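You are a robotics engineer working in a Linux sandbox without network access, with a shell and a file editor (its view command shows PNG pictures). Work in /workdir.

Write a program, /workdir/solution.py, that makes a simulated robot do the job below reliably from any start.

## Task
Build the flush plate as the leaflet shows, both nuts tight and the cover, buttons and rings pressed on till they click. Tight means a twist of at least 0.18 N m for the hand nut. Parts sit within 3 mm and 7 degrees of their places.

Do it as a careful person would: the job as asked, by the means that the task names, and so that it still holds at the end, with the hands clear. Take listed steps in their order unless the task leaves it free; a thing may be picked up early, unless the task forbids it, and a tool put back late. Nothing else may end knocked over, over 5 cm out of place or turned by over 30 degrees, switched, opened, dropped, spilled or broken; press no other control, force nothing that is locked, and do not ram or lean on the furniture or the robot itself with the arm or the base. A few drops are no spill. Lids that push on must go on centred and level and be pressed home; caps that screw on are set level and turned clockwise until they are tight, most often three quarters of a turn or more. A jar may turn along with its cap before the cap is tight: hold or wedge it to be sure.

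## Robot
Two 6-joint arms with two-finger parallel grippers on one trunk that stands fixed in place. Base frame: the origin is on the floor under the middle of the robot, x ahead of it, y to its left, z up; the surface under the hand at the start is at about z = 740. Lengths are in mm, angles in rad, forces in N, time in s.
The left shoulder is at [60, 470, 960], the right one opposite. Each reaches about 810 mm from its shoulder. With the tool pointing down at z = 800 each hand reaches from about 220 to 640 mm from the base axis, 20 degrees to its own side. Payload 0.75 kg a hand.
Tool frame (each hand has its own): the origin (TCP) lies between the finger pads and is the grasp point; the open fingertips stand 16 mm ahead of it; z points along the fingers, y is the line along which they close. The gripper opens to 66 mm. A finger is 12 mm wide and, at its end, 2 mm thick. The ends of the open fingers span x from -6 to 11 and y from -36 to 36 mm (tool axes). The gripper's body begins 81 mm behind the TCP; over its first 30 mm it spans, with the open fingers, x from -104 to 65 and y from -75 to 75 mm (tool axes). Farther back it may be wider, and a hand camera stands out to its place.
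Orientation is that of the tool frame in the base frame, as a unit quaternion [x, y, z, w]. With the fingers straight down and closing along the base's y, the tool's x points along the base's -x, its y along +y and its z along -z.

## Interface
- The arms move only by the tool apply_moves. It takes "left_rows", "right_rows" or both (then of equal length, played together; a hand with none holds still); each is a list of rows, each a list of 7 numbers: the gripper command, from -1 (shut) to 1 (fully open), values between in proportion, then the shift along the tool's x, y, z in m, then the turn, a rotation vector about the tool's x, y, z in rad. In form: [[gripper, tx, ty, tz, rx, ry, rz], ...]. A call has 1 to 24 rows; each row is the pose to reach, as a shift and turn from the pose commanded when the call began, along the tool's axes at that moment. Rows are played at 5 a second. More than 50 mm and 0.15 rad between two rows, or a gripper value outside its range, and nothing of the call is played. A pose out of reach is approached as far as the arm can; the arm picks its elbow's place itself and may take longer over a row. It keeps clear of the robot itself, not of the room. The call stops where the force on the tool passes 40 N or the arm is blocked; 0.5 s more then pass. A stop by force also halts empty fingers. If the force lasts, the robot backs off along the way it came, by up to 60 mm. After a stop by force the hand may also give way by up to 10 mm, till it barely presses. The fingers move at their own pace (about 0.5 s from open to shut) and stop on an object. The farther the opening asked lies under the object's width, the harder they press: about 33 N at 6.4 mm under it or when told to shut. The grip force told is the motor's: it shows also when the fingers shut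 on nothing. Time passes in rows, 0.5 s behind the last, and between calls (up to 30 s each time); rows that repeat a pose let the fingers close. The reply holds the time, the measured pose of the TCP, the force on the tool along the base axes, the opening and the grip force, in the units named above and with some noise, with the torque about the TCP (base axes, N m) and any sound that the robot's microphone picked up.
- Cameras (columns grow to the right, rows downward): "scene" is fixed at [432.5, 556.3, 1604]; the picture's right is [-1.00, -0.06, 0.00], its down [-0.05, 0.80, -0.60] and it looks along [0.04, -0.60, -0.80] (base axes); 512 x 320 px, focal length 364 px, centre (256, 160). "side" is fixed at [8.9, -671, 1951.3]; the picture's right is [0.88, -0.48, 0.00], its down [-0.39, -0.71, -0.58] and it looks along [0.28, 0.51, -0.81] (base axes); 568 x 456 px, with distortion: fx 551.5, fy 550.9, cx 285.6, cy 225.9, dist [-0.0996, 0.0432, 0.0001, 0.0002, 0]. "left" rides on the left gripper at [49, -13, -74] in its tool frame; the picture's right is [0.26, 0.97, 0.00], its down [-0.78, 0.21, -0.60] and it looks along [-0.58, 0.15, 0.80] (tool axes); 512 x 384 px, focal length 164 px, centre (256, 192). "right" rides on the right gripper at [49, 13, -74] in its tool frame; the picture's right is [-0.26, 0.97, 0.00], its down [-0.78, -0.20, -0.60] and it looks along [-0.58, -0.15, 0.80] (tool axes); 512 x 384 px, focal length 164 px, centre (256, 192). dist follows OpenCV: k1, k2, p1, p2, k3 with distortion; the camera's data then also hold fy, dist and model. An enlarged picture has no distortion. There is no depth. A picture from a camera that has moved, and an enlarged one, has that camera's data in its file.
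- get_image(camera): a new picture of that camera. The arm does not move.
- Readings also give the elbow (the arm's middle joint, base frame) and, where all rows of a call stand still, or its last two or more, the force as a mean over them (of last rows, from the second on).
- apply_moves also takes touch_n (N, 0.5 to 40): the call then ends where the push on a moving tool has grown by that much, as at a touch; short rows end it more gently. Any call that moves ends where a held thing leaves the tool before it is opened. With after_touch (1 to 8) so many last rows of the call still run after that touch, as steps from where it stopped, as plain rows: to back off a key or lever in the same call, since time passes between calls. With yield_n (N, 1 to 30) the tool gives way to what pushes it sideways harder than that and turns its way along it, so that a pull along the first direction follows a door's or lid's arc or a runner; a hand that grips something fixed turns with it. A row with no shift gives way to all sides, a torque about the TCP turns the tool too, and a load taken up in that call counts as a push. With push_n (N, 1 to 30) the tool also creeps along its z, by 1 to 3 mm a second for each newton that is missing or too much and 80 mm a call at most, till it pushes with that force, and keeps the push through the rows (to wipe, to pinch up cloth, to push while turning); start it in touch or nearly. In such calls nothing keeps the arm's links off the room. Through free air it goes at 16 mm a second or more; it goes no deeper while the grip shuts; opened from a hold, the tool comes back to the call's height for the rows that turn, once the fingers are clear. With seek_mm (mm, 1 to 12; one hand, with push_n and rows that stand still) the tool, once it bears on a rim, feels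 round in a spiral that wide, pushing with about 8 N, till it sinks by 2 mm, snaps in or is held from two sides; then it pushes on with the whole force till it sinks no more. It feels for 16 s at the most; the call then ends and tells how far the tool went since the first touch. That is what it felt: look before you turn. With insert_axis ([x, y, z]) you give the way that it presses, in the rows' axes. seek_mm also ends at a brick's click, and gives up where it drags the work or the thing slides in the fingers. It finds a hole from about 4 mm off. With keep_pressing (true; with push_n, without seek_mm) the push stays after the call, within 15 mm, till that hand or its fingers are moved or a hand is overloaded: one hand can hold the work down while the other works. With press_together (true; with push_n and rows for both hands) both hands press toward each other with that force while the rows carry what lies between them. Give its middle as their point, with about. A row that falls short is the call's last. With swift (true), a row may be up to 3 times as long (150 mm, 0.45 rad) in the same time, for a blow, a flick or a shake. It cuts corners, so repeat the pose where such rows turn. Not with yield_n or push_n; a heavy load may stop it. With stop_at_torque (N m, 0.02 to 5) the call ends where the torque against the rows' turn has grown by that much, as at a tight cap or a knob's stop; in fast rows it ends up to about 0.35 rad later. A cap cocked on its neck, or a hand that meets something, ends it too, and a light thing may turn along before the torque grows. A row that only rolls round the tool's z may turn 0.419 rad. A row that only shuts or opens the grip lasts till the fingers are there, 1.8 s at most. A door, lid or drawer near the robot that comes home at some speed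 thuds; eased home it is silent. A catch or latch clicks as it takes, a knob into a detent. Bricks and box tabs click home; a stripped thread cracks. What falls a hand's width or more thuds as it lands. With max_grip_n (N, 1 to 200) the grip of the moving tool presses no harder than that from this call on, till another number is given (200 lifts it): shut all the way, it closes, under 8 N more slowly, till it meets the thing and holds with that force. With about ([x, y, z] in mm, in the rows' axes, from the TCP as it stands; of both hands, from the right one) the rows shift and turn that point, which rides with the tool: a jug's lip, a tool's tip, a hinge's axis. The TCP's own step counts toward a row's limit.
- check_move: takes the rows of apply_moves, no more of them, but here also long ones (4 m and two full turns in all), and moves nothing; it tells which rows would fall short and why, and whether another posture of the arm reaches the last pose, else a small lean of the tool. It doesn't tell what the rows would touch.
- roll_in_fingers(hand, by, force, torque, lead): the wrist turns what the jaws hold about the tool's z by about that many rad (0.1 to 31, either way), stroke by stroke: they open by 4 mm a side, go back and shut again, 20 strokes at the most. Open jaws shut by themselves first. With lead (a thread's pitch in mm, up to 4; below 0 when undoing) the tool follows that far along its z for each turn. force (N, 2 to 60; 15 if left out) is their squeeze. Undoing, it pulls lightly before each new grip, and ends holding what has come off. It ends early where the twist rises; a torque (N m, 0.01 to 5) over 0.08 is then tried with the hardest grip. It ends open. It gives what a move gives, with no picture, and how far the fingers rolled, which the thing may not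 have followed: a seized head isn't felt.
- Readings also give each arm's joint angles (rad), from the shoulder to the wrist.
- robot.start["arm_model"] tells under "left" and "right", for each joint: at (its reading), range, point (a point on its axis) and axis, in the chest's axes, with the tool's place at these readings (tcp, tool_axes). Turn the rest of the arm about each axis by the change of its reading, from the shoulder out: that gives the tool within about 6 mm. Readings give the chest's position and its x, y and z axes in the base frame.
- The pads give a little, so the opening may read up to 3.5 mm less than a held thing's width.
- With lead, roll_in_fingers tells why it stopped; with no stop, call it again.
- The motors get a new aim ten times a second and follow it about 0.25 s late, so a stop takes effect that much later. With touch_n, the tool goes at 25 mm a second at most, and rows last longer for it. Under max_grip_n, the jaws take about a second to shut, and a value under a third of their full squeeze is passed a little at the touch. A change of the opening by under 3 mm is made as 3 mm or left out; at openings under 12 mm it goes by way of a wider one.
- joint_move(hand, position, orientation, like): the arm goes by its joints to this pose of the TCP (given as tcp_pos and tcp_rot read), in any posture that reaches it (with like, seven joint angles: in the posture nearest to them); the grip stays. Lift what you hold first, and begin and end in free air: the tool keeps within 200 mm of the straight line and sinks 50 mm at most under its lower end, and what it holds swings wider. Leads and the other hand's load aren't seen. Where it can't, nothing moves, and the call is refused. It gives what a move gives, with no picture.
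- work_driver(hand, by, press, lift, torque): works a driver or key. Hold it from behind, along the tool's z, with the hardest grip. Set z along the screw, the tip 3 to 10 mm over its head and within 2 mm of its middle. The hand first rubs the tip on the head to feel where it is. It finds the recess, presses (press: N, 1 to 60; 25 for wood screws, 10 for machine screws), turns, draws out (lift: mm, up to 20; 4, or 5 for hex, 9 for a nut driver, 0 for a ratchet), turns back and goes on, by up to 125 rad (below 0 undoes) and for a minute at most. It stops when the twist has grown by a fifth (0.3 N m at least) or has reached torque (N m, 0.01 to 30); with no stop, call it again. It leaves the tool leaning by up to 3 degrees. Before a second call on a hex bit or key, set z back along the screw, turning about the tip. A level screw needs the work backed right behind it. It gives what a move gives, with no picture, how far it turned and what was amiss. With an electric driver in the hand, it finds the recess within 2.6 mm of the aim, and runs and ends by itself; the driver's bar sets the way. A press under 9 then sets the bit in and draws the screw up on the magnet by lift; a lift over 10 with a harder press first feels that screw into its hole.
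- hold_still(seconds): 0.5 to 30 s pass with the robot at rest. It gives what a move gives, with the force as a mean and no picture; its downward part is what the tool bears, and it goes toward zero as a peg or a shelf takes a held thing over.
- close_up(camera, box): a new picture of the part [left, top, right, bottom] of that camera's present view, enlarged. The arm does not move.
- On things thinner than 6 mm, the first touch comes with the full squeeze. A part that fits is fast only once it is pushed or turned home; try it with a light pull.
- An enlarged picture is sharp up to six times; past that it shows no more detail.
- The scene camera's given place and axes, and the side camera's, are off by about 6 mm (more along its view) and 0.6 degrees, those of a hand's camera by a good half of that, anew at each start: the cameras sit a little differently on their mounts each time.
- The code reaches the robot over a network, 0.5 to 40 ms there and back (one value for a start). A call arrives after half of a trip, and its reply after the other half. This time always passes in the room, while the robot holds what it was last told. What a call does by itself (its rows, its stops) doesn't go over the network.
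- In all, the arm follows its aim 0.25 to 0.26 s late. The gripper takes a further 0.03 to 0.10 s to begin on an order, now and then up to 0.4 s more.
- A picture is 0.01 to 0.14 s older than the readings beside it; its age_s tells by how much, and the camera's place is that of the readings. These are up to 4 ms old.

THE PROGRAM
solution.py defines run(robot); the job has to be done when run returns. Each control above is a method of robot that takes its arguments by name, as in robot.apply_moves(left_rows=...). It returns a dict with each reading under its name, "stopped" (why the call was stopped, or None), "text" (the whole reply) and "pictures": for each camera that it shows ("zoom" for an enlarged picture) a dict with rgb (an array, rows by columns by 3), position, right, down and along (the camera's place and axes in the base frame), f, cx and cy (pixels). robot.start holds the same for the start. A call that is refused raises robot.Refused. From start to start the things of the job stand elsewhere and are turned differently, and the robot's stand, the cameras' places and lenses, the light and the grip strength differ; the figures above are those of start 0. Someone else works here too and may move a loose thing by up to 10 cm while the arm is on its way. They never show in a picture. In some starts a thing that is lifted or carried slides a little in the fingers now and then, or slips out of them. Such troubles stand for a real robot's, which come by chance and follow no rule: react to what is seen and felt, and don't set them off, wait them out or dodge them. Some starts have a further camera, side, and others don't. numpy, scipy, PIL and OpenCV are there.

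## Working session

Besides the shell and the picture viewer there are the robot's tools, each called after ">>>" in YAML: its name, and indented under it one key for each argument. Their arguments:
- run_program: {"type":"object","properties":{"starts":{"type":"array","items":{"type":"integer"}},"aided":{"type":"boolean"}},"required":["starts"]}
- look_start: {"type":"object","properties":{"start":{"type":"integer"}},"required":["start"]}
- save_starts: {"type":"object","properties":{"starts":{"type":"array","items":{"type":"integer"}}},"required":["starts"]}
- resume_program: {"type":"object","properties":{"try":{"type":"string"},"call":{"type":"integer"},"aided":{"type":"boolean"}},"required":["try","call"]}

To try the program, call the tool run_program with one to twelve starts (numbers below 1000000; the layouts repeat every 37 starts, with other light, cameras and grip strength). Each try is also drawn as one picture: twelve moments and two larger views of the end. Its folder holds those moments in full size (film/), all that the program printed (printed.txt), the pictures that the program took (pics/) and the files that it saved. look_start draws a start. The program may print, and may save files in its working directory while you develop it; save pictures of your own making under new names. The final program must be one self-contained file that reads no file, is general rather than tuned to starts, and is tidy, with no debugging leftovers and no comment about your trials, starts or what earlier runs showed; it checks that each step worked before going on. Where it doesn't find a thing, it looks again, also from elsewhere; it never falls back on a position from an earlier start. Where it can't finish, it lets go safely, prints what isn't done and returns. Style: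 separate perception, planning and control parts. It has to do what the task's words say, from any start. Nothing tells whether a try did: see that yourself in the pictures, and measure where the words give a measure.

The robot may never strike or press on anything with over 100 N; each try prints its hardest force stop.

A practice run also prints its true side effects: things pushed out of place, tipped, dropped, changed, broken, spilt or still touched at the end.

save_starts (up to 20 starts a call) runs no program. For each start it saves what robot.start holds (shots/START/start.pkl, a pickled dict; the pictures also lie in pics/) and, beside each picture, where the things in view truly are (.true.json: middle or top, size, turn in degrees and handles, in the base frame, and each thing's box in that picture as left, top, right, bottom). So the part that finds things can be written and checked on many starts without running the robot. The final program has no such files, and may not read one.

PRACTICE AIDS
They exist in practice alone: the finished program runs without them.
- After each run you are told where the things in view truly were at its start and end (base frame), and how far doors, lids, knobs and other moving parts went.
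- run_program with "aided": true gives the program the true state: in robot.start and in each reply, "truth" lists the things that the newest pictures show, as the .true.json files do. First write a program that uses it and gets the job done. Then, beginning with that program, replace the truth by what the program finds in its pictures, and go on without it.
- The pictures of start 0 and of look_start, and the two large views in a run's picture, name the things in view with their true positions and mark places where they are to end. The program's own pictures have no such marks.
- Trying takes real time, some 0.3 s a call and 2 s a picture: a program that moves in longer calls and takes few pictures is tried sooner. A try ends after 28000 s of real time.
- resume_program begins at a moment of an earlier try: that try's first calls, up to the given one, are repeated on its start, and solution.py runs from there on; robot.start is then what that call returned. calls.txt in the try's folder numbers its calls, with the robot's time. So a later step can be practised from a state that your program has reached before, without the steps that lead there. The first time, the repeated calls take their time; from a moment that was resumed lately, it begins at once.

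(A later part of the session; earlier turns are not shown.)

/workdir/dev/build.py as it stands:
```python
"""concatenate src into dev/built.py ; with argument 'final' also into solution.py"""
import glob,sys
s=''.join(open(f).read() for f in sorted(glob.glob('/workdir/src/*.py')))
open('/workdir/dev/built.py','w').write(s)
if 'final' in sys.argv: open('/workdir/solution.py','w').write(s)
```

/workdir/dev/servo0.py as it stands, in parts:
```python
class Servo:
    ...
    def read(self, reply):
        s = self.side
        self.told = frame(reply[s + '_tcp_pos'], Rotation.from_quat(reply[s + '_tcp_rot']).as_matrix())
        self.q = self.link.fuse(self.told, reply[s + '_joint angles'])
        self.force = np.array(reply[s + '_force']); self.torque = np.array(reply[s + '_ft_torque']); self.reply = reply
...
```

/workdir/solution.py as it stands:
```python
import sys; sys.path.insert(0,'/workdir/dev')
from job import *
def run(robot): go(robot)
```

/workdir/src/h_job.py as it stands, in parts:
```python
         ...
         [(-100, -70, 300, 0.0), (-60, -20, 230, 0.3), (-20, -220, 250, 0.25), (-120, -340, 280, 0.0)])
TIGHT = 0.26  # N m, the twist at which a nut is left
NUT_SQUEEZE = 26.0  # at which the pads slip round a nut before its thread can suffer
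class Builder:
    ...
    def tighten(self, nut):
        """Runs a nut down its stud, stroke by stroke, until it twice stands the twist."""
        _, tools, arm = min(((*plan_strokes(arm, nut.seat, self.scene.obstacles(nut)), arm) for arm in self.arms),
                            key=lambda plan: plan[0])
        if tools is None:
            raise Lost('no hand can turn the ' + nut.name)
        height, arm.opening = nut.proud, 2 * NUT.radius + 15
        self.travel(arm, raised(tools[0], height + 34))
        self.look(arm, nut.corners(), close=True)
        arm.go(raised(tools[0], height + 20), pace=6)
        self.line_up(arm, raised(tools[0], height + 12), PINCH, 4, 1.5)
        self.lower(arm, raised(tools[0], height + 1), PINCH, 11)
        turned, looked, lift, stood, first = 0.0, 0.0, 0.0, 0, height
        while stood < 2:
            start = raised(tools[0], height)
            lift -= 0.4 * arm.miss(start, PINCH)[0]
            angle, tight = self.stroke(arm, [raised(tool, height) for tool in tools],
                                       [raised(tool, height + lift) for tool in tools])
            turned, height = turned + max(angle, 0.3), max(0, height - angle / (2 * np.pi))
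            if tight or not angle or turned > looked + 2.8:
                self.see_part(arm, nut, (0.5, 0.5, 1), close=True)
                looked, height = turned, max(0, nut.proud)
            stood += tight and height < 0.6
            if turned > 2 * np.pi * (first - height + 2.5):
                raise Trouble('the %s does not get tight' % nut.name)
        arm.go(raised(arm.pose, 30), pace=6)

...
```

View /workdir/runs/035_start0/film.png

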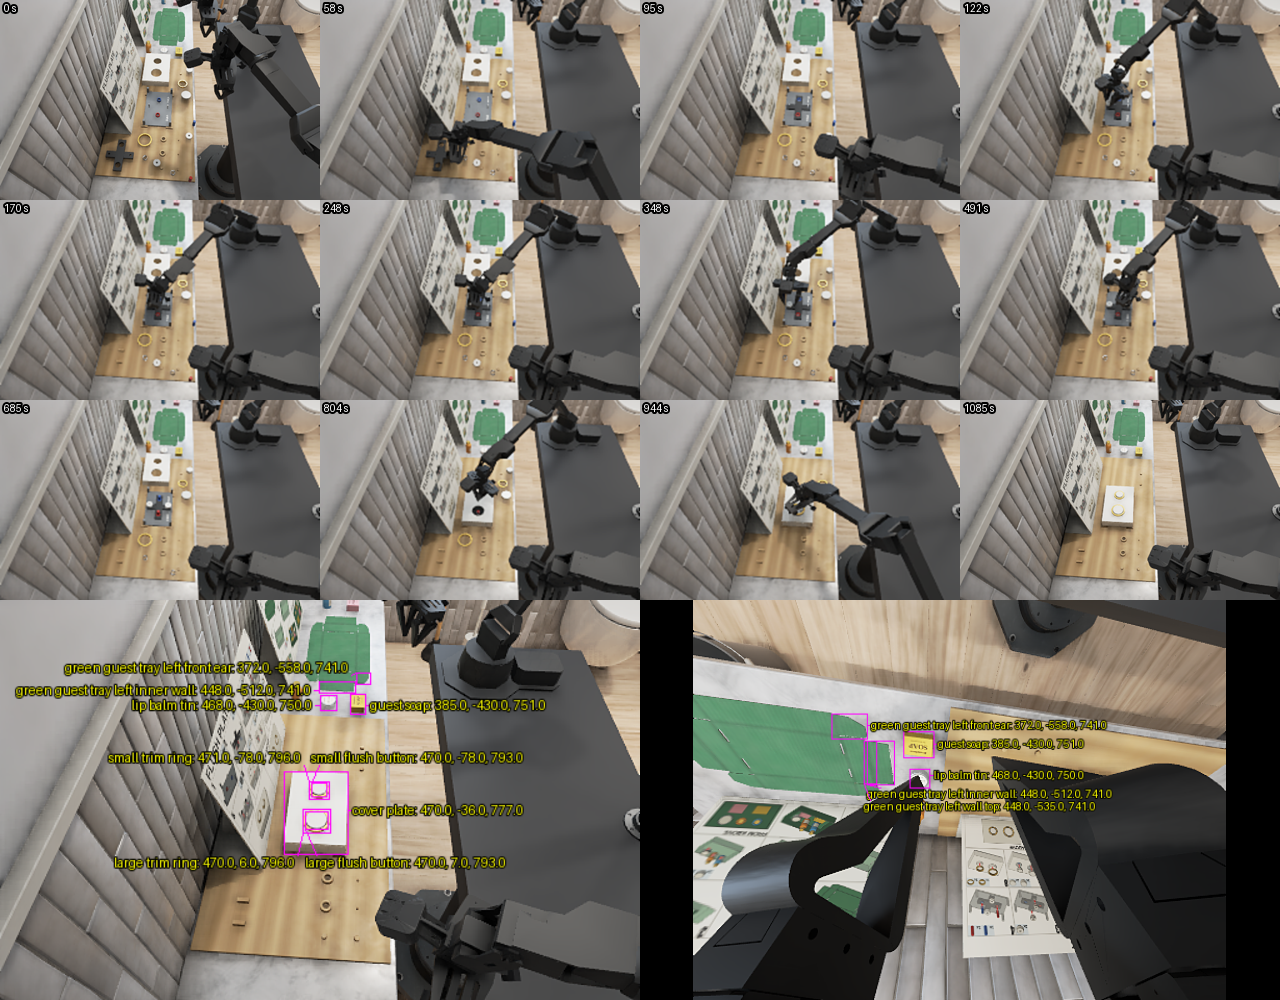

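```bash
cd /workdir && grep -v "locate" runs/035_start0/o.txt | cut -c1-170 | tail -n +165 | grep -v "  up \|   held\|  low " | cut -c1-150
```

```text
     truth near hand nut [-44.  -1.  26.] yaw -51.0 tilt 0 [18. 35.]
[326] FIT red push rod cpu 45 02:47:51 clock 608.1
[326] TAKE red push rod left tilt 15 w 12 cost 0.5 from [-139.47  317.82   -0.05] to [ 0. 42. 10.]
[331]   part red push rod [-0.68 -0.82  0.48  0.93  0.68  0.  ] share 0.89 n 190 [-140.16  317.02    0.42]
     truth red push rod [-141.  316.   17.] yaw 106.0 tilt 0 [ 0. 34.]
[357]   part red push rod [-0.26  0.5   0.62  2.4   1.84  0.  ] share 0.88 n 154 [-0.29 42.54  8.63]
     truth red push rod [-2. 41. 25.] yaw 79.0 tilt 0 [ 8. 42.]
[357] FIT blue push rod cpu 47 02:48:08 clock None
[357] TAKE blue push rod right tilt 5 w 12 cost 0.0 from [-158.83   76.29    0.23] to [  0. -42.  10.]
[363]   part blue push rod [ 1.98  0.29 -1.04  0.64 -0.52  0.  ] share 0.81 n 190 [-156.84   76.59   -0.81]
     truth blue push rod [-160.   75.   17.] yaw 135.0 tilt 0 [ 0. 34.]
[391]   part blue push rod [-0.21 -0.09  0.99 -5.06  4.12  0.  ] share 0.89 n 156 [ -0.28 -42.18   8.99]
     truth blue push rod [ -1. -43.  25.] yaw 126.0 tilt 0 [ 8. 42.]
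[391] FIT spring on the red rod cpu 50 02:48:27 clock None
[391] TAKE spring on the red rod left tilt 20 w 18 cost 0.3 from [ 36.42 242.57   0.  ] to [ 0. 42. 20.]
[396]   part spring on the red rod [ 0.59 -0.07 -0.68  0.11  0.01  0.  ] share 0.69 n 212 [ 37.01 242.5   -0.68]
     truth spring on the red rod [ 35. 241.   7.] yaw 100.0 tilt 0 [ 0. 14.]
[423]   part spring on the red rod [  0.78  -0.77   0.13 -62.92 -83.65  -0.  ] share 0.81 n 161 [ 1.37 40.8  18.17]
     truth spring on the red rod [-1. 40. 25.] yaw 87.0 tilt 0 [18. 32.]
[423] FIT spring on the blue rod cpu 52 02:48:49 clock None
[423] TAKE spring on the blue rod left tilt 35 w 18 cost 1.9 from [-74.64 294.89  -0.29] to [  0. -42.  20.]
[426]   part spring on the blue rod [-1.41  0.02  0.16 -0.18 -0.03  0.  ] share 0.87 n 203 [-76.05 294.9   -0.13]
     truth spring on the blue rod [-76. 293.   7.] yaw -23.0 tilt 0 [ 0. 14.]
        rub 1.5 h -6.4 Fz 1.6
[459]   part spring on the blue rod [  0.36   0.03  -0.31 -72.9  -78.18   0.  ] share 0.73 n 158 [  0.9  -42.48  17.73]
     truth spring on the blue rod [ -2. -42.  25.] yaw 48.0 tilt 0 [18. 32.]
[459] FIT cover plate cpu 55 02:49:19 clock None
[459] TAKE cover plate right tilt 15 w 37 cost 0.4 from [  24.14 -234.15    0.09] to [ 0.  0. 12.]
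[464]   part cover plate [-0.08  0.25  0.32  0.63  1.54  0.94] share 0.85 n 354 [  24.03 -233.89    0.4 ]
     truth cover plate [  23. -235.   18.] yaw -90.0 tilt 0 [ 0. 37.]
[495]   part cover plate [-0.72 -0.8   0.1   1.56 13.67 -3.38] share 0.81 n 417 [-0.54 -0.04 10.58]
     truth cover plate [-1. -1. 29.] yaw -90.0 tilt 0 [10. 47.]
[495] PRESS cover plate
   HEARD 'snap'
[510]   part cover plate [ 0.63 -0.23 -1.44  2.92 -7.34  1.31] share 0.82 n 323 [ 0.23 -0.22  9.14]
     truth cover plate [-2. -1. 28.] yaw -90.0 tilt 0 [ 9. 46.]
[510] FIT large flush button cpu 60 02:49:55 clock None
[510] TAKE large flush button right tilt 20 w 46 cost 0.4 from [-125.05  -73.85    0.41] to [ 0. 42. 35.]
[513]   part large flush button [ 0.13  0.25  0.01 -0.37  0.41  0.  ] share 0.82 n 349 [-124.93  -73.6     0.42]
     truth large flush button [-126.  -75.   12.] yaw 161.0 tilt 0 [ 0. 24.]
[546]   part large flush button [ 0.36  0.95  0.11 -2.2   0.15 -0.  ] share 0.83 n 340 [ 0.36 42.92 33.11]
     truth large flush button [-2. 42. 45.] yaw 168.0 tilt 0 [33. 57.]
[546] PRESS large flush button
   HEARD 'snap'
[564]   part large flush button [ 0.13 -0.74 -1.05  3.55 -2.32  0.  ] share 0.88 n 363 [ 0.52 42.22 32.06]
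     truth large flush button [-2. 41. 44.] yaw 168.0 tilt 0 [32. 56.]
[564] FIT small flush button cpu 63 02:50:26 clock None
[564] TAKE small flush button right tilt 5 w 34 cost 0.0 from [-143.47 -238.68   -0.11] to [  0. -42.  35.]
[569]   part small flush button [ 0.57  0.16  0.01 -0.38 -0.01 -0.  ] share 0.83 n 367 [-142.89 -238.53   -0.1 ]
     truth small flush button [-144. -240.   12.] yaw 103.0 tilt 0 [ 0. 24.]
[596]   part small flush button [-0.13  0.4  -0.07 -5.17  2.07  0.  ] share 0.84 n 293 [ -0.15 -41.66  32.93]
     truth small flush button [ -2. -43.  45.] yaw 124.0 tilt 0 [33. 57.]
[596] PRESS small flush button
   HEARD 'snap'
[606]   part small flush button [ 0.21  0.11 -1.32  0.24  0.79 -0.  ] share 0.84 n 282 [  0.05 -41.55  31.6 ]
     truth small flush button [ -2. -43.  44.] yaw 124.0 tilt 0 [32. 56.]
[606] FIT large trim ring cpu 67 02:50:51 clock None
[606] TAKE large trim ring left tilt 20 w 59.2 cost 1.3 from [ 45.32 165.3    0.02] to [ 0. 42. 44.]
[611]   part large trim ring [ 0.63  0.38 -0.04  1.07 -1.38 -0.  ] share 0.85 n 818 [ 45.96 165.68  -0.02]
     truth large trim ring [ 44. 164.   5.] yaw -90.0 tilt 0 [ 0. 11.]
[635]   part large trim ring [ 0.15 -0.36  0.4   3.47  1.34  0.  ] share 0.85 n 657 [ 0.14 41.66 42.4 ]
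     truth large trim ring [-2. 41. 48.] yaw -90.0 tilt 0 [42. 53.]
[635] PRESS large trim ring
   HEARD 'snap'
[651]   part large trim ring [-0.31  0.16 -1.35 -0.22 -1.75 -0.  ] share 0.85 n 616 [-0.17 41.82 41.05]
     truth large trim ring [-2. 41. 47.] yaw -90.0 tilt 0 [41. 52.]
[651] FIT small trim ring cpu 72 02:51:22 clock None
[651] TAKE small trim ring right tilt 5 w 47.3 cost 0.5 from [-109.11 -152.97   -0.08] to [  0. -42.  44.]
[656]   part small trim ring [ 0.5   0.61 -0.38  0.45  0.76 -0.  ] share 0.82 n 793 [-108.61 -152.36   -0.46]
     truth small trim ring [-110. -154.    5.] yaw 165.0 tilt 0 [ 0. 11.]
   STOP stopped in row 10 (right hand): the held thing left the tool; the commanded pose is now the measured one F [0.4 0.2 0.7] T [-0.04 -0.04  0.  ]
Trying again: the right arm did not get through: stopped in row 10 (right hand): the held thing left the tool; the commanded pose is now the measured 
   LOSE small trim ring
[665] SURVEY 0
    search SMALL_RING  3.0s 0.73 [-27 -76  46] t1
    search SMALL_RING  2.2s 0.73 [-27 -76  46] t1
[714] CLOSER [-26.65 -75.74  51.73] 58.65
    search SMALL_RING  0.2s 0.59 [-27 -76  46] t1
    search SMALL_RING toppled 1.9s 0.59 [-27 -76  46] t1 | 0.59 [-27 -76  46] t1 | 0.59 [-27 -76  46] t1
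[724] TAKE small trim ring right tilt 5 w 47.3 cost 0.5 from [-26.82 -75.75  45.79] to [  0. -42.  44.]
[727]   part small trim ring [ 0.22 -0.17 -0.49  2.4  -3.15 -0.  ] share 0.84 n 1051 [-26.59 -75.91  45.29]
     truth small trim ring [-28. -76.  52.] yaw 166.0 tilt 0 [46. 57.]
[756]   part small trim ring [ 0.41  0.15 -0.15 -0.11  7.1   0.  ] share 0.80 n 673 [  0.37 -41.85  41.85]
     truth small trim ring [ -1. -43.  48.] yaw 167.0 tilt 0 [42. 53.]
[756] PRESS small trim ring
   HEARD 'snap'
[769]   part small trim ring [ 0.17  0.01 -1.29 -1.36  4.67  0.  ] share 0.83 n 734 [  0.52 -41.85  40.55]
     truth small trim ring [ -1. -43.  47.] yaw 167.0 tilt 0 [41. 52.]
The flush plate is built.
```

```bash
cd /workdir && grep -v "locate" runs/035_start0/o.txt | cut -c1-190 | sed -n 150,166p; cat runs/035_start0/printed.txt | head; ls runs/035_start0 | head -30; du -sh runs; df -h . | tail -1
```

```text
[305]   part near hand nut [-0.03  0.04 -0.56  0.08  0.2  -0.  ] share 0.81 n 421 [-41.94  -0.09  19.61]
     truth near hand nut [-43.  -1.  28.] yaw 105.0 tilt 0 [19. 36.]
[309]     stroke 3.24 False gap 26.8 Tz 0.01 Fz 4.8 back 0.2
[311]   part near hand nut [ 0.04 -0.03 -0.57 -0.01  0.1  -0.  ] share 0.81 n 421 [-41.9   -0.11  19.04]
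     truth near hand nut [-43.  -1.  27.] yaw -79.0 tilt 0 [19. 36.]
[315]     stroke 3.24 False gap 26.8 Tz 0.07 Fz -0.3 back -0.0
[317]   part near hand nut [-0.02  0.03 -0.5   0.03  0.14 -0.  ] share 0.83 n 421 [-41.92  -0.08  18.54]
     truth near hand nut [-44.  -1.  27.] yaw 96.0 tilt 0 [18. 35.]
   STOP stopped in row 23 (right hand): the torque grew by the amount asked; the commanded pose is now the measured one F [-3.6 -4.   0.7] T [ 0.15 -0.19 -0.3 ]
[319]     stroke 2.70 True gap 26.8 Tz -0.3 Fz 0.7 back 2.0
[321]   part near hand nut [ 0.04 -0.04 -0.23 -0.06  0.14 -0.  ] share 0.76 n 420 [-41.88  -0.12  18.31]
     truth near hand nut [-43.  -1.  26.] yaw -50.0 tilt 0 [18. 35.]
   STOP stopped in row 5 (right hand): the torque grew by the amount asked; the commanded pose is now the measured one F [-3.9 -4.7  0.5] T [ 0.13 -0.12 -0.27]
[323]     stroke 0.27 True gap 26.4 Tz -0.27 Fz 0.5 back 2.2
[325]   part near hand nut [-0.05  0.01 -0.07  0.03  0.15 -0.  ] share 0.78 n 420 [-41.93  -0.11  18.24]
     truth near hand nut [-44.  -1.  26.] yaw -51.0 tilt 0 [18. 35.]
[326] FIT red push rod cpu 45 02:47:51 clock 608.1
Trying again: the right arm did not get through: stopped in row 10 (right hand): the held thing left the tool; the commanded pose is now the measured one.
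   LOSE small trim ring
[714] CLOSER [-26.65 -75.74  51.73] 58.65
The flush plate is built.
 calls 771
calls.txt
ck_0000_fit_cross_brace.pkl
ck_0082_fit_far_hand_nut.pkl
ck_0119_tighten_far_hand_nut.pkl
ck_0209_fit_near_hand_nut.pkl
ck_0239_tighten_near_hand_nut.pkl
ck_0326_fit_red_push_rod.pkl
ck_0357_fit_blue_push_rod.pkl
ck_0391_fit_spring_on_the_red_rod.pkl
ck_0423_fit_spring_on_the_blue_rod.pkl
ck_0459_fit_cover_plate.pkl
ck_0510_fit_large_flush_button.pkl
ck_0564_fit_small_flush_button.pkl
ck_0606_fit_large_trim_ring.pkl
ck_0651_fit_small_trim_ring.pkl
film
film.png
log.pkl
o.txt
pics
printed.txt
solution.py
v0049_survey.jpg
v0053_part.jpg
v0062_held.jpg
v0065_held.jpg
v0070_held.jpg
v0082_part.jpg
v0088_part.jpg
v0098_held.jpg
1.7G	runs
/dev/vda        252G  3.3G   78G   4% /
```

```bash
cd /workdir && python - <<'E'
p='src/h_job.py'; s=open(p).read()
s=s.replace("TIGHT = 0.26 ","TIGHT = 0.3 ")
s=s.replace("""            stood += tight and height < 0.6
""","""            stood = (stood * (angle < 0.6) + 1) * (tight and height < 0.6)
""")
open(p,'w').write(s)
E
python dev/build.py
```

```text
(no output)
```

>>> run_program:
  starts: [7,8,5,19]
  aided: true

```text
start 7: the program ran to its end; ended at 850 s after 551 calls; force stops 0; side effects: none; picture: runs/036_start7/film.png
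truly, at the start (base frame, mm): cross brace middle [707.0, 205.0, 764.0], turned -90.0 degrees; red push rod middle [431.0, 13.0, 766.0], turned 33.0 degrees; return spring middle [481.0, 182.0, 756.0], turned 104.0 degrees; blue push rod middle [463.0, 278.0, 766.0], turned -68.0 degrees; return spring middle [422.0, 195.0, 756.0], turned -107.0 degrees; hand nut middle [430.0, 133.0, 757.0], turned 51.0 degrees; large flush button middle [454.0, -138.0, 761.0], turned 3.0 degrees; hand nut middle [624.0, 257.0, 757.0], turned 177.0 degrees; small flush button middle [472.0, -258.0, 761.0], turned -90.0 degrees; cover plate middle [596.0, -269.0, 767.0], turned -90.0 degrees; large trim ring middle [617.0, 130.0, 754.0], turned -90.0 degrees; small trim ring middle [472.0, -331.0, 754.0], turned -90.0 degrees; back plate middle [572.0, -35.0, 769.0], turned -90.0 degrees; flush plate board middle [602.0, -45.0, 749.0], turned -90.0 degrees
truly, at the end (base frame, mm): cross brace middle [571.0, -35.0, 762.0], turned -90.0 degrees; red push rod middle [570.0, 7.0, 774.0], turned 48.0 degrees; return spring middle [570.0, 6.0, 774.0], turned 43.0 degrees; blue push rod middle [571.0, -77.0, 774.0], turned -95.0 degrees; return spring middle [447.0, 37.0, 756.0], turned -120.0 degrees; hand nut middle [613.0, -35.0, 775.0], turned -11.0 degrees; large flush button middle [453.0, -138.0, 761.0], turned 4.0 degrees; hand nut middle [529.0, -36.0, 775.0], turned 111.0 degrees; small flush button middle [471.0, -258.0, 761.0], turned -90.0 degrees; cover plate middle [595.0, -269.0, 767.0], turned -90.0 degrees; large trim ring middle [616.0, 130.0, 754.0], turned -90.0 degrees; small trim ring middle [471.0, -331.0, 754.0], turned -90.0 degrees; guest soap middle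 [485.0, -430.0, 751.0], turned -90.0 degrees; green guest tray left front ear middle [472.0, -558.0, 741.0], turned to -0.0 degrees (shut 90.0, open 0.0); lip balm tin middle [568.0, -430.0, 750.0], turned -90.0 degrees; green guest tray left inner wall middle [548.0, -512.0, 741.0], turned to -0.0 degrees (shut 90.0, open 0.0)
truly, parts that move: green guest tray left inner wall turns from 90 (shut) to 0 (open) degrees: -0 at the start, -0 to -0 on the way, -0 at the end; green guest tray left front ear turns from 90 (shut) to 0 (open) degrees: -0 at the start, -0 to -0 on the way, -0 at the end
Not done: no hand can take the spring on the blue rod. Still to fit: spring on the blue rod, cover plate, large flush button, small flush button, large trim ring, small trim ring.
 calls 551

start 8: the program ran to its end; ended at 1000 s after 695 calls; force stops 0; side effects: none; picture: runs/036_start8/film.png
truly, at the start (base frame, mm): cross brace middle [557.0, 355.0, 764.0], turned -90.0 degrees; red push rod middle [491.0, 230.0, 766.0], turned 32.0 degrees; return spring middle [330.0, 312.0, 756.0], turned -109.0 degrees; blue push rod middle [482.0, 392.0, 766.0], turned 169.0 degrees; return spring middle [287.0, 249.0, 756.0], turned -124.0 degrees; hand nut middle [317.0, 134.0, 757.0], turned -17.0 degrees; large flush button middle [308.0, 2.0, 761.0], turned -78.0 degrees; hand nut middle [275.0, 443.0, 752.0], turned 137.0 degrees; small flush button middle [291.0, -120.0, 761.0], turned -126.0 degrees; cover plate middle [446.0, -119.0, 767.0], turned -90.0 degrees; large trim ring middle [452.0, 324.0, 754.0], turned 155.0 degrees; small trim ring middle [302.0, -206.0, 754.0], turned -142.0 degrees; back plate middle [422.0, 115.0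, 769.0], turned -90.0 degrees; flush plate board middle [452.0, 105.0, 749.0], turned -90.0 degrees; flush plate leaflet middle [584.0, 45.0, 897.0], turned -90.0 degrees; guest soap middle [335.0, -280.0, 751.0], turned -90.0 degrees
truly, at the end (base frame, mm): cross brace middle [422.0, 115.0, 762.0], turned -90.0 degrees; red push rod middle [422.0, 157.0, 774.0], turned 52.0 degrees; return spring middle [422.0, 157.0, 774.0], turned -115.0 degrees; blue push rod middle [422.0, 73.0, 774.0], turned 150.0 degrees; return spring middle [422.0, 74.0, 774.0], turned -114.0 degrees; hand nut middle [464.0, 115.0, 775.0], turned -143.0 degrees; large flush button middle [422.0, 157.0, 793.0], turned -59.0 degrees; hand nut middle [380.0, 115.0, 775.0], turned -43.0 degrees; small flush button middle [422.0, 73.0, 793.0], turned -91.0 degrees; cover plate middle [422.0, 115.0, 777.0], turned -90.0 degrees; large trim ring middle [423.0, 157.0, 796.0], turned 129.0 degrees; small trim ring middle [422.0, 73.0, 796.0], turned 173.0 degrees; green guest tray left front ear middle [322.0, -408.0, 741.0], turned to -0.0 degrees (shut 90.0, open 0.0); guest soap middle [335.0, -280.0, 751.0], turned -90.0 degrees; green guest tray left wall top middle [398.0, -385.0, 741.0], turned to -0.0 degrees (shut 90.0, open 0.0); green guest tray left inner wall middle [398.0, -362.0, 741.0], turned to -0.0 degrees (shut 90.0, open 0.0)
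truly, parts that move: green guest tray left inner wall turns from 90 (shut) to 0 (open) degrees: -0 at the start, -0 to -0 on the way, -0 at the end; green guest tray left front ear turns from 90 (shut) to 0 (open) degrees: -0 at the start, -0 to -0 on the way, -0 at the end; green guest tray left wall top turns from 90 (shut) to 0 (open) degrees: -0 at the start, -0 to -0 on the way, -0 at the end
[49] CLOSER [-147.36  328.63    4.84] 48.6
The flush plate is built.
 calls 695

start 5: the program ran to its end; ended at 969 s after 701 calls; force stops 0; side effects: none; picture: runs/036_start5/film.png
truly, at the start (base frame, mm): cross brace middle [607.0, 305.0, 764.0], turned -90.0 degrees; red push rod middle [387.0, 266.0, 766.0], turned 129.0 degrees; return spring middle [479.0, 349.0, 756.0], turned -148.0 degrees; blue push rod middle [319.0, 224.0, 766.0], turned 79.0 degrees; return spring middle [370.0, 152.0, 756.0], turned 63.0 degrees; hand nut middle [357.0, 105.0, 757.0], turned -11.0 degrees; large flush button middle [331.0, -25.0, 761.0], turned 92.0 degrees; hand nut middle [483.0, 295.0, 757.0], turned -178.0 degrees; small flush button middle [327.0, -318.0, 752.0], turned -68.0 degrees; cover plate middle [496.0, -169.0, 767.0], turned -90.0 degrees; large trim ring middle [343.0, 372.0, 754.0], turned -59.0 degrees; small trim ring middle [326.0, -217.0, 754.0], turned -103.0 degrees; flush plate leaflet middle [634.0, -5.0, 897.0], turned -90.0 degrees; back plate middle [472.0, 65.0, 769.0], turned -90.0 degrees; guest soap middle [385.0, -330.0, 751.0], turned -90.0 degrees; flush plate board middle [502.0, 55.0, 749.0], turned -90.0 degrees
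truly, at the end (base frame, mm): cross brace middle [472.0, 68.0, 762.0], turned -90.0 degrees; red push rod middle [472.0, 109.0, 774.0], turned 117.0 degrees; return spring middle [472.0, 110.0, 774.0], turned -162.0 degrees; blue push rod middle [472.0, 25.0, 774.0], turned 83.0 degrees; return spring middle [472.0, 25.0, 774.0], turned 66.0 degrees; hand nut middle [514.0, 67.0, 775.0], turned -44.0 degrees; large flush button middle [472.0, 109.0, 793.0], turned 110.0 degrees; hand nut middle [430.0, 67.0, 775.0], turned 134.0 degrees; small flush button middle [472.0, 25.0, 793.0], turned 20.0 degrees; cover plate middle [472.0, 67.0, 777.0], turned -90.0 degrees; large trim ring middle [472.0, 109.0, 796.0], turned -86.0 degrees; small trim ring middle [472.0, 25.0, 796.0], turned -71.0 degrees; guest soap middle [385.0, -330.0, 751.0], turned -90.0 degrees; green guest tray left front ear middle [372.0, -458.0, 741.0], turned to -0.0 degrees (shut 90.0, open 0.0); green guest tray left inner wall middle [448.0, -412.0, 741.0], turned to -0.0 degrees (shut 90.0, open 0.0); green guest tray left wall top middle [448.0, -435.0, 741.0], turned to -0.0 degrees (shut 90.0, open 0.0)
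truly, parts that move: green guest tray left inner wall turns from 90 (shut) to 0 (open) degrees: -0 at the start, -0 to -0 on the way, -0 at the end; green guest tray left back ear turns from 90 (shut) to 0 (open) degrees: 0 at the start, 0 to 0 on the way, 0 at the end; green guest tray left front ear turns from 90 (shut) to 0 (open) degrees: -0 at the start, -0 to -0 on the way, -0 at the end; green guest tray left wall top turns from 90 (shut) to 0 (open) degrees: -0 at the start, -0 to -0 on the way, -0 at the end
The flush plate is built.
 calls 701

start 19: the program ran to its end; ended at 926 s after 694 calls; force stops 3, the hardest at 43 N; side effects: none; picture: runs/036_start19/film.png
truly, at the start (base frame, mm): cross brace middle [557.0, 305.0, 764.0], turned -90.0 degrees; red push rod middle [269.0, 204.0, 766.0], turned -86.0 degrees; return spring middle [280.0, 356.0, 756.0], turned 51.0 degrees; blue push rod middle [365.0, 380.0, 766.0], turned -176.0 degrees; return spring middle [315.0, 204.0, 756.0], turned -29.0 degrees; hand nut middle [288.0, 124.0, 757.0], turned 151.0 degrees; large flush button middle [285.0, -83.0, 761.0], turned 7.0 degrees; hand nut middle [269.0, 250.0, 757.0], turned -46.0 degrees; small flush button middle [322.0, -158.0, 761.0], turned -90.0 degrees; cover plate middle [427.0, -174.0, 767.0], turned 88.0 degrees; large trim ring middle [445.0, 263.0, 754.0], turned -132.0 degrees; small trim ring middle [287.0, -233.0, 754.0], turned 129.0 degrees; flush plate leaflet middle [584.0, -5.0, 897.0], turned -90.0 degrees; back plate middle [422.0, 65.0, 769.0], turned -90.0 degrees; flush plate board middle [452.0, 55.0, 749.0], turned -90.0 degrees; guest soap middle [335.0, -330.0, 751.0], turned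 -90.0 degrees
truly, at the end (base frame, mm): cross brace middle [421.0, 67.0, 762.0], turned -90.0 degrees; red push rod middle [421.0, 109.0, 774.0], turned -78.0 degrees; return spring middle [420.0, 109.0, 774.0], turned 33.0 degrees; blue push rod middle [421.0, 25.0, 774.0], turned 157.0 degrees; return spring middle [420.0, 25.0, 774.0], turned -5.0 degrees; hand nut middle [379.0, 67.0, 775.0], turned 139.0 degrees; large flush button middle [284.0, -82.0, 761.0], turned 7.0 degrees; small flush button middle [321.0, -157.0, 761.0], turned -90.0 degrees; cover plate middle [421.0, 67.0, 777.0], turned -90.0 degrees; large trim ring middle [444.0, 264.0, 754.0], turned -132.0 degrees; small trim ring middle [286.0, -232.0, 754.0], turned 129.0 degrees; guest soap middle [335.0, -330.0, 751.0], turned -90.0 degrees; green guest tray left front ear middle [322.0, -458.0, 741.0], turned to -0.0 degrees (shut 90.0, open 0.0); green guest tray left inner wall middle [398.0, -412.0, 741.0], turned to -0.0 degrees (shut 90.0, open 0.0); green guest tray left wall top middle [398.0, -435.0, 741.0], turned to -0.0 degrees (shut 90.0, open 0.0); lip balm tin middle [418.0, -330.0, 750.0], turned -90.0 degrees
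truly, parts that move: green guest tray left inner wall turns from 90 (shut) to 0 (open) degrees: -0 at the start, -0 to -0 on the way, -0 at the end; green guest tray left front ear turns from 90 (shut) to 0 (open) degrees: -0 at the start, -0 to -0 on the way, -0 at the end; green guest tray left wall top turns from 90 (shut) to 0 (open) degrees: -0 at the start, -0 to -0 on the way, -0 at the end
Trying again: the cover plate did not click home.
Trying again: the cover plate did not click home.
Trying again: the cover plate did not click home.
Trying again: the cover plate did not click home.
Trying again: the cover plate did not click home.
Trying again: the cover plate did not click home.
Trying again: the cover plate did not click home.
Trying again: the cover plate did not click home.
Trying again: the cover plate did not click home.
Trying again: the cover plate did not click home.
Not done: the cover plate could not be fitted. Still to fit: cover plate, large flush button, small flush button, large trim ring, small trim ring.
 calls 694
```

```bash
cd /workdir; tail -32 runs/036_start7/o.txt | cut -c1-170; echo; grep -n "PRESS cover" runs/036_start19/o.txt | head -2; awk '/FIT cover/{f=1} f' runs/036_start19/o.txt | head -60 | cut -c1-190
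```

```text
[483]   part blue push rod [-0.3  -0.03  0.53 -3.51  9.06  0.  ] share 0.92 n 149 [ -0.45 -42.09   8.53]
     truth blue push rod [ -1. -42.  25.] yaw -95.0 tilt 0 [ 8. 42.]
[483] FIT spring on the red rod cpu 58 03:03:41 clock None
[483] TAKE spring on the red rod left tilt 35 w 18 cost 1.9 from [-90.61 217.24  -0.1 ] to [ 0. 42. 20.]
[488]   part spring on the red rod [-0.48  0.    0.16  0.31 -0.19 -0.  ] share 0.70 n 189 [-91.09 217.25   0.07]
     truth spring on the red rod [-92. 217.   7.] yaw 104.0 tilt 0 [ 0. 14.]
[491]     up 2 h 4.8 [-0.62  1.04  0.   -0.9  -3.49  7.65]
[494]     low 3 h -0.2 [ 1.04 -1.39  0.   -2.72 -9.39 -5.91] Fz 4.4
[498]   held [  0.32  -0.06  -0.64  -0.43 -43.54   0.28] share 0.85 n 169 at [-91.26 212.82  29.93] axis [-37.92   4.71] gap 17.8
[501]   held [-0.03  0.08  0.22  2.02 10.84 -1.25] share 0.80 n 168 at [-3.64 39.   71.44] axis [20.54 -5.72] gap 17.8
[503]     up 1 h 0.5 [  1.7   -0.8    0.   -12.18 -16.61   0.74]
      locate left [ 0.28  0.19 -0.06 -1.35  0.4  -0.54] share 0.71 n 1848
[506]   held [-0.09 -0.02  0.08 -1.07  4.33  0.69] share 0.80 n 167 at [-2.48 41.65 42.98] axis [ 17.75 -16.48] gap 17.8
[511]     up 5 h 6.9 [-0.78 -1.52  0.   -4.26 -2.31 -5.21]
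[514]     low 3 h 23.2 [-1.66  1.79  0.    1.42  6.86 -4.13] Fz 5.7
        rub 1.5 h -9.3 Fz 0.6
[518]     low 3 h 0.8 [  0.93  -0.35   0.   -10.58 -12.77  -4.72] Fz 4.5
[523]   part spring on the red rod [ -0.88  -0.51   0.47 -39.84 -46.69   0.  ] share 0.80 n 157 [-0.55 41.21 18.48]
     truth spring on the red rod [-2. 41. 25.] yaw 43.0 tilt 0 [18. 32.]
[523] FIT spring on the blue rod cpu 60 03:04:08 clock None
[523] TAKE spring on the blue rod left tilt 10 w 18 cost 0.6 from [-149.72  230.28   -0.4 ] to [-120.   72.    0.]
[526]   part spring on the blue rod [ 0.58 -0.13 -0.4  -0.    0.12  0.  ] share 0.65 n 213 [-149.14  230.15   -0.8 ]
     truth spring on the blue rod [-151.  230.    7.] yaw -107.0 tilt 0 [ 0. 14.]
[528]     up 1 h 5.1 [ 0.08  0.56  0.    1.78 -5.1   0.23]
[531]     low 3 h 0.3 [-0.8  -0.42  0.   -2.54 -5.71 -3.01] Fz 3.7
[535]   held [ -1.08   0.26   1.7   -5.18 -72.98   0.85] share 0.71 n 201 at [-148.39  227.18   27.98] axis [-64.13  46.34] gap 17.2
[538]   held [-0.48 -0.03  0.95 -5.02 -5.38  0.53] share 0.75 n 199 at [-122.82   68.47   46.14] axis [0.8  3.71] gap 17.2
[540]     up 1 h 4.6 [ 0.7   0.8   0.   -4.04 -9.43  1.09]
[544]     low 4 h -3.0 [ 0.16 -1.72  0.   -2.89 -1.72  2.4 ] Fz 4.6
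[549]   part spring on the blue rod [-1.07 -0.33 -2.39 21.11 -6.36 -0.  ] share 0.69 n 112 [-121.76   71.47   -6.28]
     truth spring on the blue rod [-125.   72.    7.] yaw -120.0 tilt 0 [ 0. 14.]
Not done: no hand can take the spring on the blue rod. Still to fit: spring on the blue rod, cover plate, large flush button, small flush button, large trim ring, small t

267:[507] PRESS cover plate
274:[526] PRESS cover plate
[469] FIT cover plate cpu 57 03:03:05 clock None
[469] TAKE cover plate right tilt 10 w 36 cost 2.6 from [   5.19 -239.03    0.1 ] to [ 0.  0. 12.]
[475]   part cover plate [ 0.15  0.32 -1.4   0.57  0.87 -0.36] share 0.84 n 306 [   5.33 -238.7    -1.3 ]
     truth cover plate [   5. -238.   18.] yaw 88.0 tilt 0 [ 0. 37.]
[477]     up 1 h 2.3 [ 1.26  0.45  0.    6.38 -7.76  4.91]
[479]     low 2 h -0.4 [  2.86   1.7    0.    14.75 -18.39   3.15] Fz 3.0
[483]   held [ -0.13   0.21  -0.24   4.74 -12.92  41.7 ] share 0.80 n 148 at [   2.21 -239.96   19.58] axis [10.51  4.  ] gap 34.6
[487]   held [ 0.11 -0.05 -0.07  0.88  2.95  0.35] share 0.85 n 155 at [ 1.03 -1.08 65.57] axis [11.    1.88] gap 34.6
[489]     up 1 h 2.3 [-0.    0.75  0.    9.58 -8.85  5.62]
[492]   held [-0.   -0.02 -0.02 -0.51  0.31 -0.59] share 0.86 n 154 at [-0.71 -0.56 43.83] axis [6.59 5.35] gap 34.6
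[495]     up 3 h 1.2 [-0.4  -0.06  0.   10.03 -4.41 -0.68]
[502]     low 7 h 0.5 [-0.36  0.3   0.   -3.79  3.13  6.44] Fz 2.2
[507]   part cover plate [-0.32 -0.09  0.58 -0.99  0.26  2.22] share 0.88 n 327 [-0.   -0.09 10.11]
     truth cover plate [-1.  1. 29.] yaw -90.0 tilt 0 [10. 47.]
[507] PRESS cover plate
      locate left [ 0.31 -0.1   0.06  0.03 -0.56 -1.04] share 0.51 n 391
[517]     up 3 h 3.6 [-0.96  0.45  0.   -9.28 -3.21 -2.05]
   HEARD 'snap'
[526]   part cover plate [-1.01 -0.37  0.42 -4.2   0.21  0.1 ] share 0.93 n 348 [-1.02 -0.54 10.53]
     truth cover plate [-1.  2. 28.] yaw -90.0 tilt 0 [ 9. 46.]
Trying again: the cover plate did not click home.
[526] PRESS cover plate
      locate left [ 0.38  0.33  0.16  0.22 -0.87 -0.14] share 0.50 n 379
[532]     up 2 h 2.1 [-0.01 -0.31  0.   -6.54 -6.13  6.14]
[544]   part cover plate [-0.08  0.04 -0.02 -0.25 -0.47  0.39] share 0.94 n 348 [-1.09 -0.5  10.51]
     truth cover plate [-1.  2. 28.] yaw -90.0 tilt 0 [ 9. 46.]
Trying again: the cover plate did not click home.
[544] PRESS cover plate
      locate left [-0.05  0.22 -0.08 -0.17 -0.49 -0.13] share 0.48 n 383
[553]     up 5 h 2.6 [-0.68  0.08  0.    0.08  0.38  4.96]
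[565]   part cover plate [-0.   -0.04  0.   -0.16  0.74  0.43] share 0.92 n 351 [-1.1  -0.54 10.51]
     truth cover plate [-1.  2. 28.] yaw -90.0 tilt 0 [ 9. 46.]
Trying again: the cover plate did not click home.
[565] PRESS cover plate
      locate left [ 0.1   0.02  0.19 -0.04 -0.26 -0.04] share 0.52 n 371
[571]     up 2 h 3.6 [-0.64  0.45  0.   -4.71 -7.26 -2.81]
[583]   part cover plate [ 0.01  0.02 -0.17  0.94 -1.15  0.32] share 0.93 n 355 [-1.07 -0.51 10.34]
     truth cover plate [-1.  2. 28.] yaw -90.0 tilt 0 [ 9. 46.]
Trying again: the cover plate did not click home.
[583] PRESS cover plate
      locate left [ 0.07  0.22  0.2  -0.08 -0.16  0.13] share 0.49 n 403
[589]     up 2 h 2.4 [ 0.03 -0.58  0.   -8.27 -8.42  0.72]
[601]   part cover plate [ 0.03 -0.21  0.22  0.24 -0.26 -0.27] share 0.93 n 356 [-1.04 -0.72 10.56]
     truth cover plate [-1.  2. 28.] yaw -90.0 tilt 0 [ 9. 46.]
Trying again: the cover plate did not click home.
[601] PRESS cover plate
      locate left [-0.06  0.06 -0.05 -0.21 -0.17  0.13] share 0.51 n 373
[607]     up 2 h 5.3 [-1.13  0.28  0.   -4.39 -6.13 -1.06]
   STOP stopped in row 3 (left hand): the force on the tool passed its limit at 43 N (the readings are from after the stop); the commanded pose is now the measured one F [ 4.6 -4.9  1.3] T [
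[619]   part cover plate [-0.01 -0.22 -0.19  0.27 -1.26  1.03] share 0.92 n 399 [-1.03 -0.93 10.37]
     truth cover plate [-1.  2. 28.] yaw -90.0 tilt 0 [ 9. 46.]
Trying again: the cover plate did not click home.
[619] PRESS cover plate
      locate left [-0.05 -0.12  0.14 -0.35 -0.1   0.  ] share 0.52 n 386
[625]     up 2 h 3.4 [  0.14   0.34   0.   -13.16 -11.61   0.22]
[637]   part cover plate [ 0.1   0.53 -0.17  0.35 -0.41 -0.5 ] share 0.92 n 414 [-0.93 -0.39 10.2 ]
     truth cover plate [-1.  2. 28.] yaw -90.0 tilt 0 [ 9. 46.]
Trying again: the cover plate did not click home.
[637] PRESS cover plate
      locate left [ 0.13 -0.15  0.06 -0.39 -0.26 -0.06] share 0.52 n 377
```

```bash
cd /workdir && cat > dev/summ.py <<'E'
"""summary of dev runs: python dev/summ.py 036"""
import sys,glob,re
for d in sorted(glob.glob('/workdir/runs/%s*'%sys.argv[1])):
    try: L=open(d+'/o.txt').read().split('\n')
    except Exception: continue
    out=[]; last=None; nuts=[]; rubs=0; cur=None; strokes=0
    for l in L:
        m=re.match(r'\s+truth (far|near) hand nut .*yaw (\S+) tilt (\S+) \[\s*(\S+)',l)
        if m:
            last=(float(m[2]),m[4])
            if cur is not None: cur[1]=last
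        if 'TIGHTEN' in l: cur=[last,last,0,[]]; nuts.append(cur)
        if 'FIT' in l: cur=None
        if cur and 'stroke' in l:
            cur[2]+=1
            if 'True' in l: cur[3].append(l.split()[2]+'/'+l.split('Tz')[1].split()[0])
        rubs+='rub' in l
    takes=[re.match(r'.*TAKE (.*) (left|right) tilt (\S+).*cost (\S+)',l) for l in L if 'TAKE' in l]
    print(d.split('/')[-1],'built' if any('is built' in l for l in L) else 'FAILED','takes',len(takes),'maxcost',max([float(t[4]) for t in takes] or [0]),'rubs',rubs,
      'nuts',['%.0fdeg z%s n%d %s'%((a[0]-b[0])%360,b[1],n,' '.join(t)) for a,b,n,t in nuts if a],'cpu',[l.split('cpu')[1].split()[0] for l in L if 'cpu' in l][-1:])
    for l in L:
        if any(k in l for k in ('Trying','Not done','While','Error')) or ('HEARD' in l and "'snap'" not in l) or ('STOP' in l and 'torque grew' not in l and 'left the tool' not in l): print('     ',l[:130])
E
python dev/summ.py 036 | uniq; grep -A12 "TAKE near hand nut\|TAKE far hand nut" runs/036_start8/o.txt | cut -c1-150 | head -40; grep -B2 -A6 CLOSER runs/036_start8/o.txt | cut -c1-150
```

```text
036_start19 FAILED takes 8 maxcost 2.6 rubs 1 nuts ['32deg z18. n22 0.81/-0.17 0.27/-0.15', '30deg z18. n14 0.00/-0.22 0.00/-0.27'] cpu ['57']
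      Trying again: the cover plate did not click home.
         STOP stopped in row 3 (left hand): the force on the tool passed its limit at 43 N (the readings are from after the stop); the c
      Trying again: the cover plate did not click home.
         STOP stopped in row 3 (left hand): the force on the tool passed its limit at 42 N (the readings are from after the stop); the c
      Trying again: the cover plate did not click home.
         STOP stopped in row 3 (left hand): the force on the tool passed its limit at 41 N (the readings are from after the stop); the c
      Trying again: the cover plate did not click home.
      Not done: the cover plate could not be fitted. Still to fit: cover plate, large flush button, small flush button, large trim ring,
036_start5 built takes 12 maxcost 2.3 rubs 1 nuts ['31deg z18. n23 0.95/-0.32 0.00/-0.17', '36deg z18. n14 0.00/-0.27 0.00/-0.17'] cpu ['78']
036_start7 FAILED takes 9 maxcost 5.7 rubs 1 nuts ['33deg z18. n37 0.41/-0.35 0.41/-0.11', '35deg z18. n22 0.27/-0.34 0.27/-0.21'] cpu ['60']
      Not done: no hand can take the spring on the blue rod. Still to fit: spring on the blue rod, cover plate, large flush button, smal
036_start8 built takes 12 maxcost 2.9 rubs 7 nuts ['82deg z18. n18 0.27/-0.35 0.27/-0.3', '30deg z18. n14 0.00/-0.15 0.00/-0.15'] cpu ['111']
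[90] TAKE far hand nut left tilt 5 w 27.2 cost 0.0 from [-105.     19.19    0.46] to [42.  0. 26.]
[93]   part far hand nut [ 0.37 -0.88  0.12 -0.04 -0.04  0.  ] share 0.80 n 422 [-104.64   18.31    0.58]
     truth far hand nut [-105.   19.    8.] yaw -17.0 tilt 0 [ 0. 17.]
[95]     up 1 h 6.4 [-0.41 -1.32  0.   -9.3  -0.53  1.47]
[99]     low 4 h 0.1 [-1.1   0.84  0.   -3.37 -0.99 -1.66] Fz 3.1
[103]   held [ -0.9    0.29  -0.83   5.68 -11.43  -0.14] share 0.73 n 417 at [-103.85   20.1    26.17] axis [-4.89  6.57] gap 26.3
[106]   held [-0.03  0.05  0.02  0.92 -0.52 -0.06] share 0.79 n 418 at [42.3   2.64 61.31] axis [  1.34 -15.31] gap 26.3
[108]     up 1 h 8.1 [  1.4   -0.84   0.    -9.74 -11.81  -2.65]
      locate left [-0.43 -0.64 -0.09  1.19 -1.05 -0.75] share 0.70 n 1277
[111]   held [ 0.04 -0.02 -0.07  1.3   1.5  -0.1 ] share 0.78 n 419 at [42.66  1.14 41.92] axis [-1.6  -3.31] gap 26.3
[112]     up 1 h 6.7 [ 0.37 -0.35  0.   -6.16 -9.22  1.33]
[116]     low 4 h 0.9 [-0.21  1.3   0.    3.22 -4.68  5.33] Fz 4.6
[121]   part far hand nut [-0.25 -0.08  0.51  3.02 -2.66 -0.  ] share 0.77 n 423 [41.78 -0.06 24.51]
--
[188] TAKE near hand nut left tilt 20 w 27.2 cost 0.4 from [-146.64  321.75   -1.41] to [-42.   0.  26.]
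[192]   part near hand nut [ 0.33 -0.03  0.27 16.47 -4.26  2.36] share 0.76 n 377 [-146.27  321.8    -1.25]
     truth near hand nut [-147.  329.    3.] yaw 136.0 tilt 56 [-17.  23.]
[194]     up 1 h 4.2 [ 0.87  0.91  0.    6.09 -4.14 -3.29]
[199]     low 5 h -0.6 [-1.22  0.57  0.    5.09  3.18  0.94] Fz 4.6
[203]   held [-0.89  0.35 -0.15 16.48 -6.29 -5.46] share 0.83 n 343 at [-144.96  316.63   23.26] axis [-57.56 836.7 ] gap 26.3
[207]   held [ 0.04 -0.02 -0.07  3.07 -2.32 -1.09] share 0.86 n 343 at [-43.8   -0.35  63.91] axis [-3.75  4.25] gap 26.3
[209]     up 1 h 8.1 [ 0.72  1.1   0.   -5.31 -3.85  2.62]
      locate left [-0.25  0.24 -0.34  2.08  0.06 -0.93] share 0.62 n 1339
[212]   held [-0.04  0.02  0.06  0.89 -1.12 -0.3 ] share 0.84 n 343 at [-40.82  -2.42  42.14] axis [-7.28  7.29] gap 26.3
[212]     up 0 h 8.0 [ 0.68  0.27  0.   -5.34 -3.62  0.  ]
[216]     low 4 h 0.7 [-0.24  0.82  0.   -4.5  -6.64 -0.82] Fz 4.9
[221]   part near hand nut [-0.29 -0.27  0.81 -0.52  3.57  0.  ] share 0.82 n 419 [-42.32  -0.27  24.81]
    search NUT  1.7s 0.21 [ 117 -459   -8] t0 | 0.21 [-148  332   -9] t0 | 0.16 [ 114 -377   -9] t0
    search NUT toppled 31.7s 0.65 [-147  321    0] t57 | 0.45 [-178  288    6] t91 | 0.39 [-179  215    4] t91
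[49] CLOSER [-147.36  328.63    4.84] 48.6
    search NUT  0.2s 0.24 [-147  332   -9] t0
    search NUT toppled 1.3s 0.47 [-147  322   -1] t57 | 0.29 [-140  336   -2] t41 | 0.28 [-145  338   -5] t31
[59] TAKE cross brace left tilt 10 w 26 cost 0.7 from [135.98 240.65   9.49] to [ 0.  0. 10.]
[62]   part cross brace [-0.94  0.98 -1.6   0.76 -1.24 -1.67] share 0.67 n 472 [135.04 241.63   7.89]
     truth cross brace [135. 240.  15.] yaw -90.0 tilt 0 [10. 20.]
[64]     up 1 h 4.0 [  0.4    0.19   0.    -2.4  -10.36   2.63]
```

```bash
cd /workdir && awk '/TIGHTEN far/{f=1} /FIT near/{f=0} f' runs/036_start8/o.txt | grep -v "locate\|  part" | cut -c1-150 | (head -12; echo ...; tail -12); awk '/TIGHTEN near/{f=1} /FIT red/{f=0} f' runs/036_start8/o.txt | grep -v "locate\|  part" | cut -c1-190 | tail -10
```

```text
[121] TIGHTEN far hand nut
[127]     up 1 h 6.0 [-0.88  0.88  0.   -7.55 -3.66  2.65]
[131]     low 4 h -1.1 [-0.11 -0.83  0.    3.9   0.88 -4.03] Fz 2.7
[133]     stroke 2.43 False gap 26.6 Tz 0.11 Fz 2.0 back -1.6
[135]     stroke 2.43 False gap 26.8 Tz 0.04 Fz 5.9 back -1.7
     truth far hand nut [41.  0. 32.] yaw 20.0 tilt 0 [23. 40.]
[139]     stroke 2.43 False gap 26.3 Tz 0.07 Fz 5.0 back -2.2
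[141]     stroke 2.43 False gap 26.8 Tz 0.13 Fz 5.0 back -1.7
     truth far hand nut [41.  0. 31.] yaw 102.0 tilt 0 [23. 40.]
[145]     stroke 2.43 False gap 26.8 Tz 0.07 Fz 5.0 back -2.1
[147]     stroke 2.43 False gap 26.3 Tz 0.07 Fz 4.3 back -1.4
     truth far hand nut [41.  0. 30.] yaw -176.0 tilt 0 [22. 39.]
...
[294]     stroke 3.24 False gap 26.8 Tz 0.09 Fz -0.9 back 4.2
     truth near hand nut [-42.   0.  27.] yaw 115.0 tilt 0 [18. 35.]
[300]     stroke 3.11 False gap 26.5 Tz 0.44 Fz -1.5 back 3.2
     truth near hand nut [-41.   0.  26.] yaw -43.0 tilt 0 [18. 35.]
   STOP stopped in row 4 (left hand): the torque grew by the amount asked; the commanded pose is now the measured one F [-2.5  4.2  0.2] T [-0.16 -0.2  -0.15]
[304]     stroke 0.00 True gap 26.6 Tz -0.15 Fz 0.2 back 1.5
     truth near hand nut [-41.   0.  26.] yaw -43.0 tilt 0 [18. 35.]
   STOP stopped in row 4 (left hand): the torque grew by the amount asked; the commanded pose is now the measured one F [-1.4  1.6 -0.1] T [-0.16 -0.19 -0.15]
[308]     stroke 0.00 True gap 26.5 Tz -0.15 Fz -0.1 back 0.4
     truth near hand nut [-42.   0.  26.] yaw -43.0 tilt 0 [18. 35.]
```

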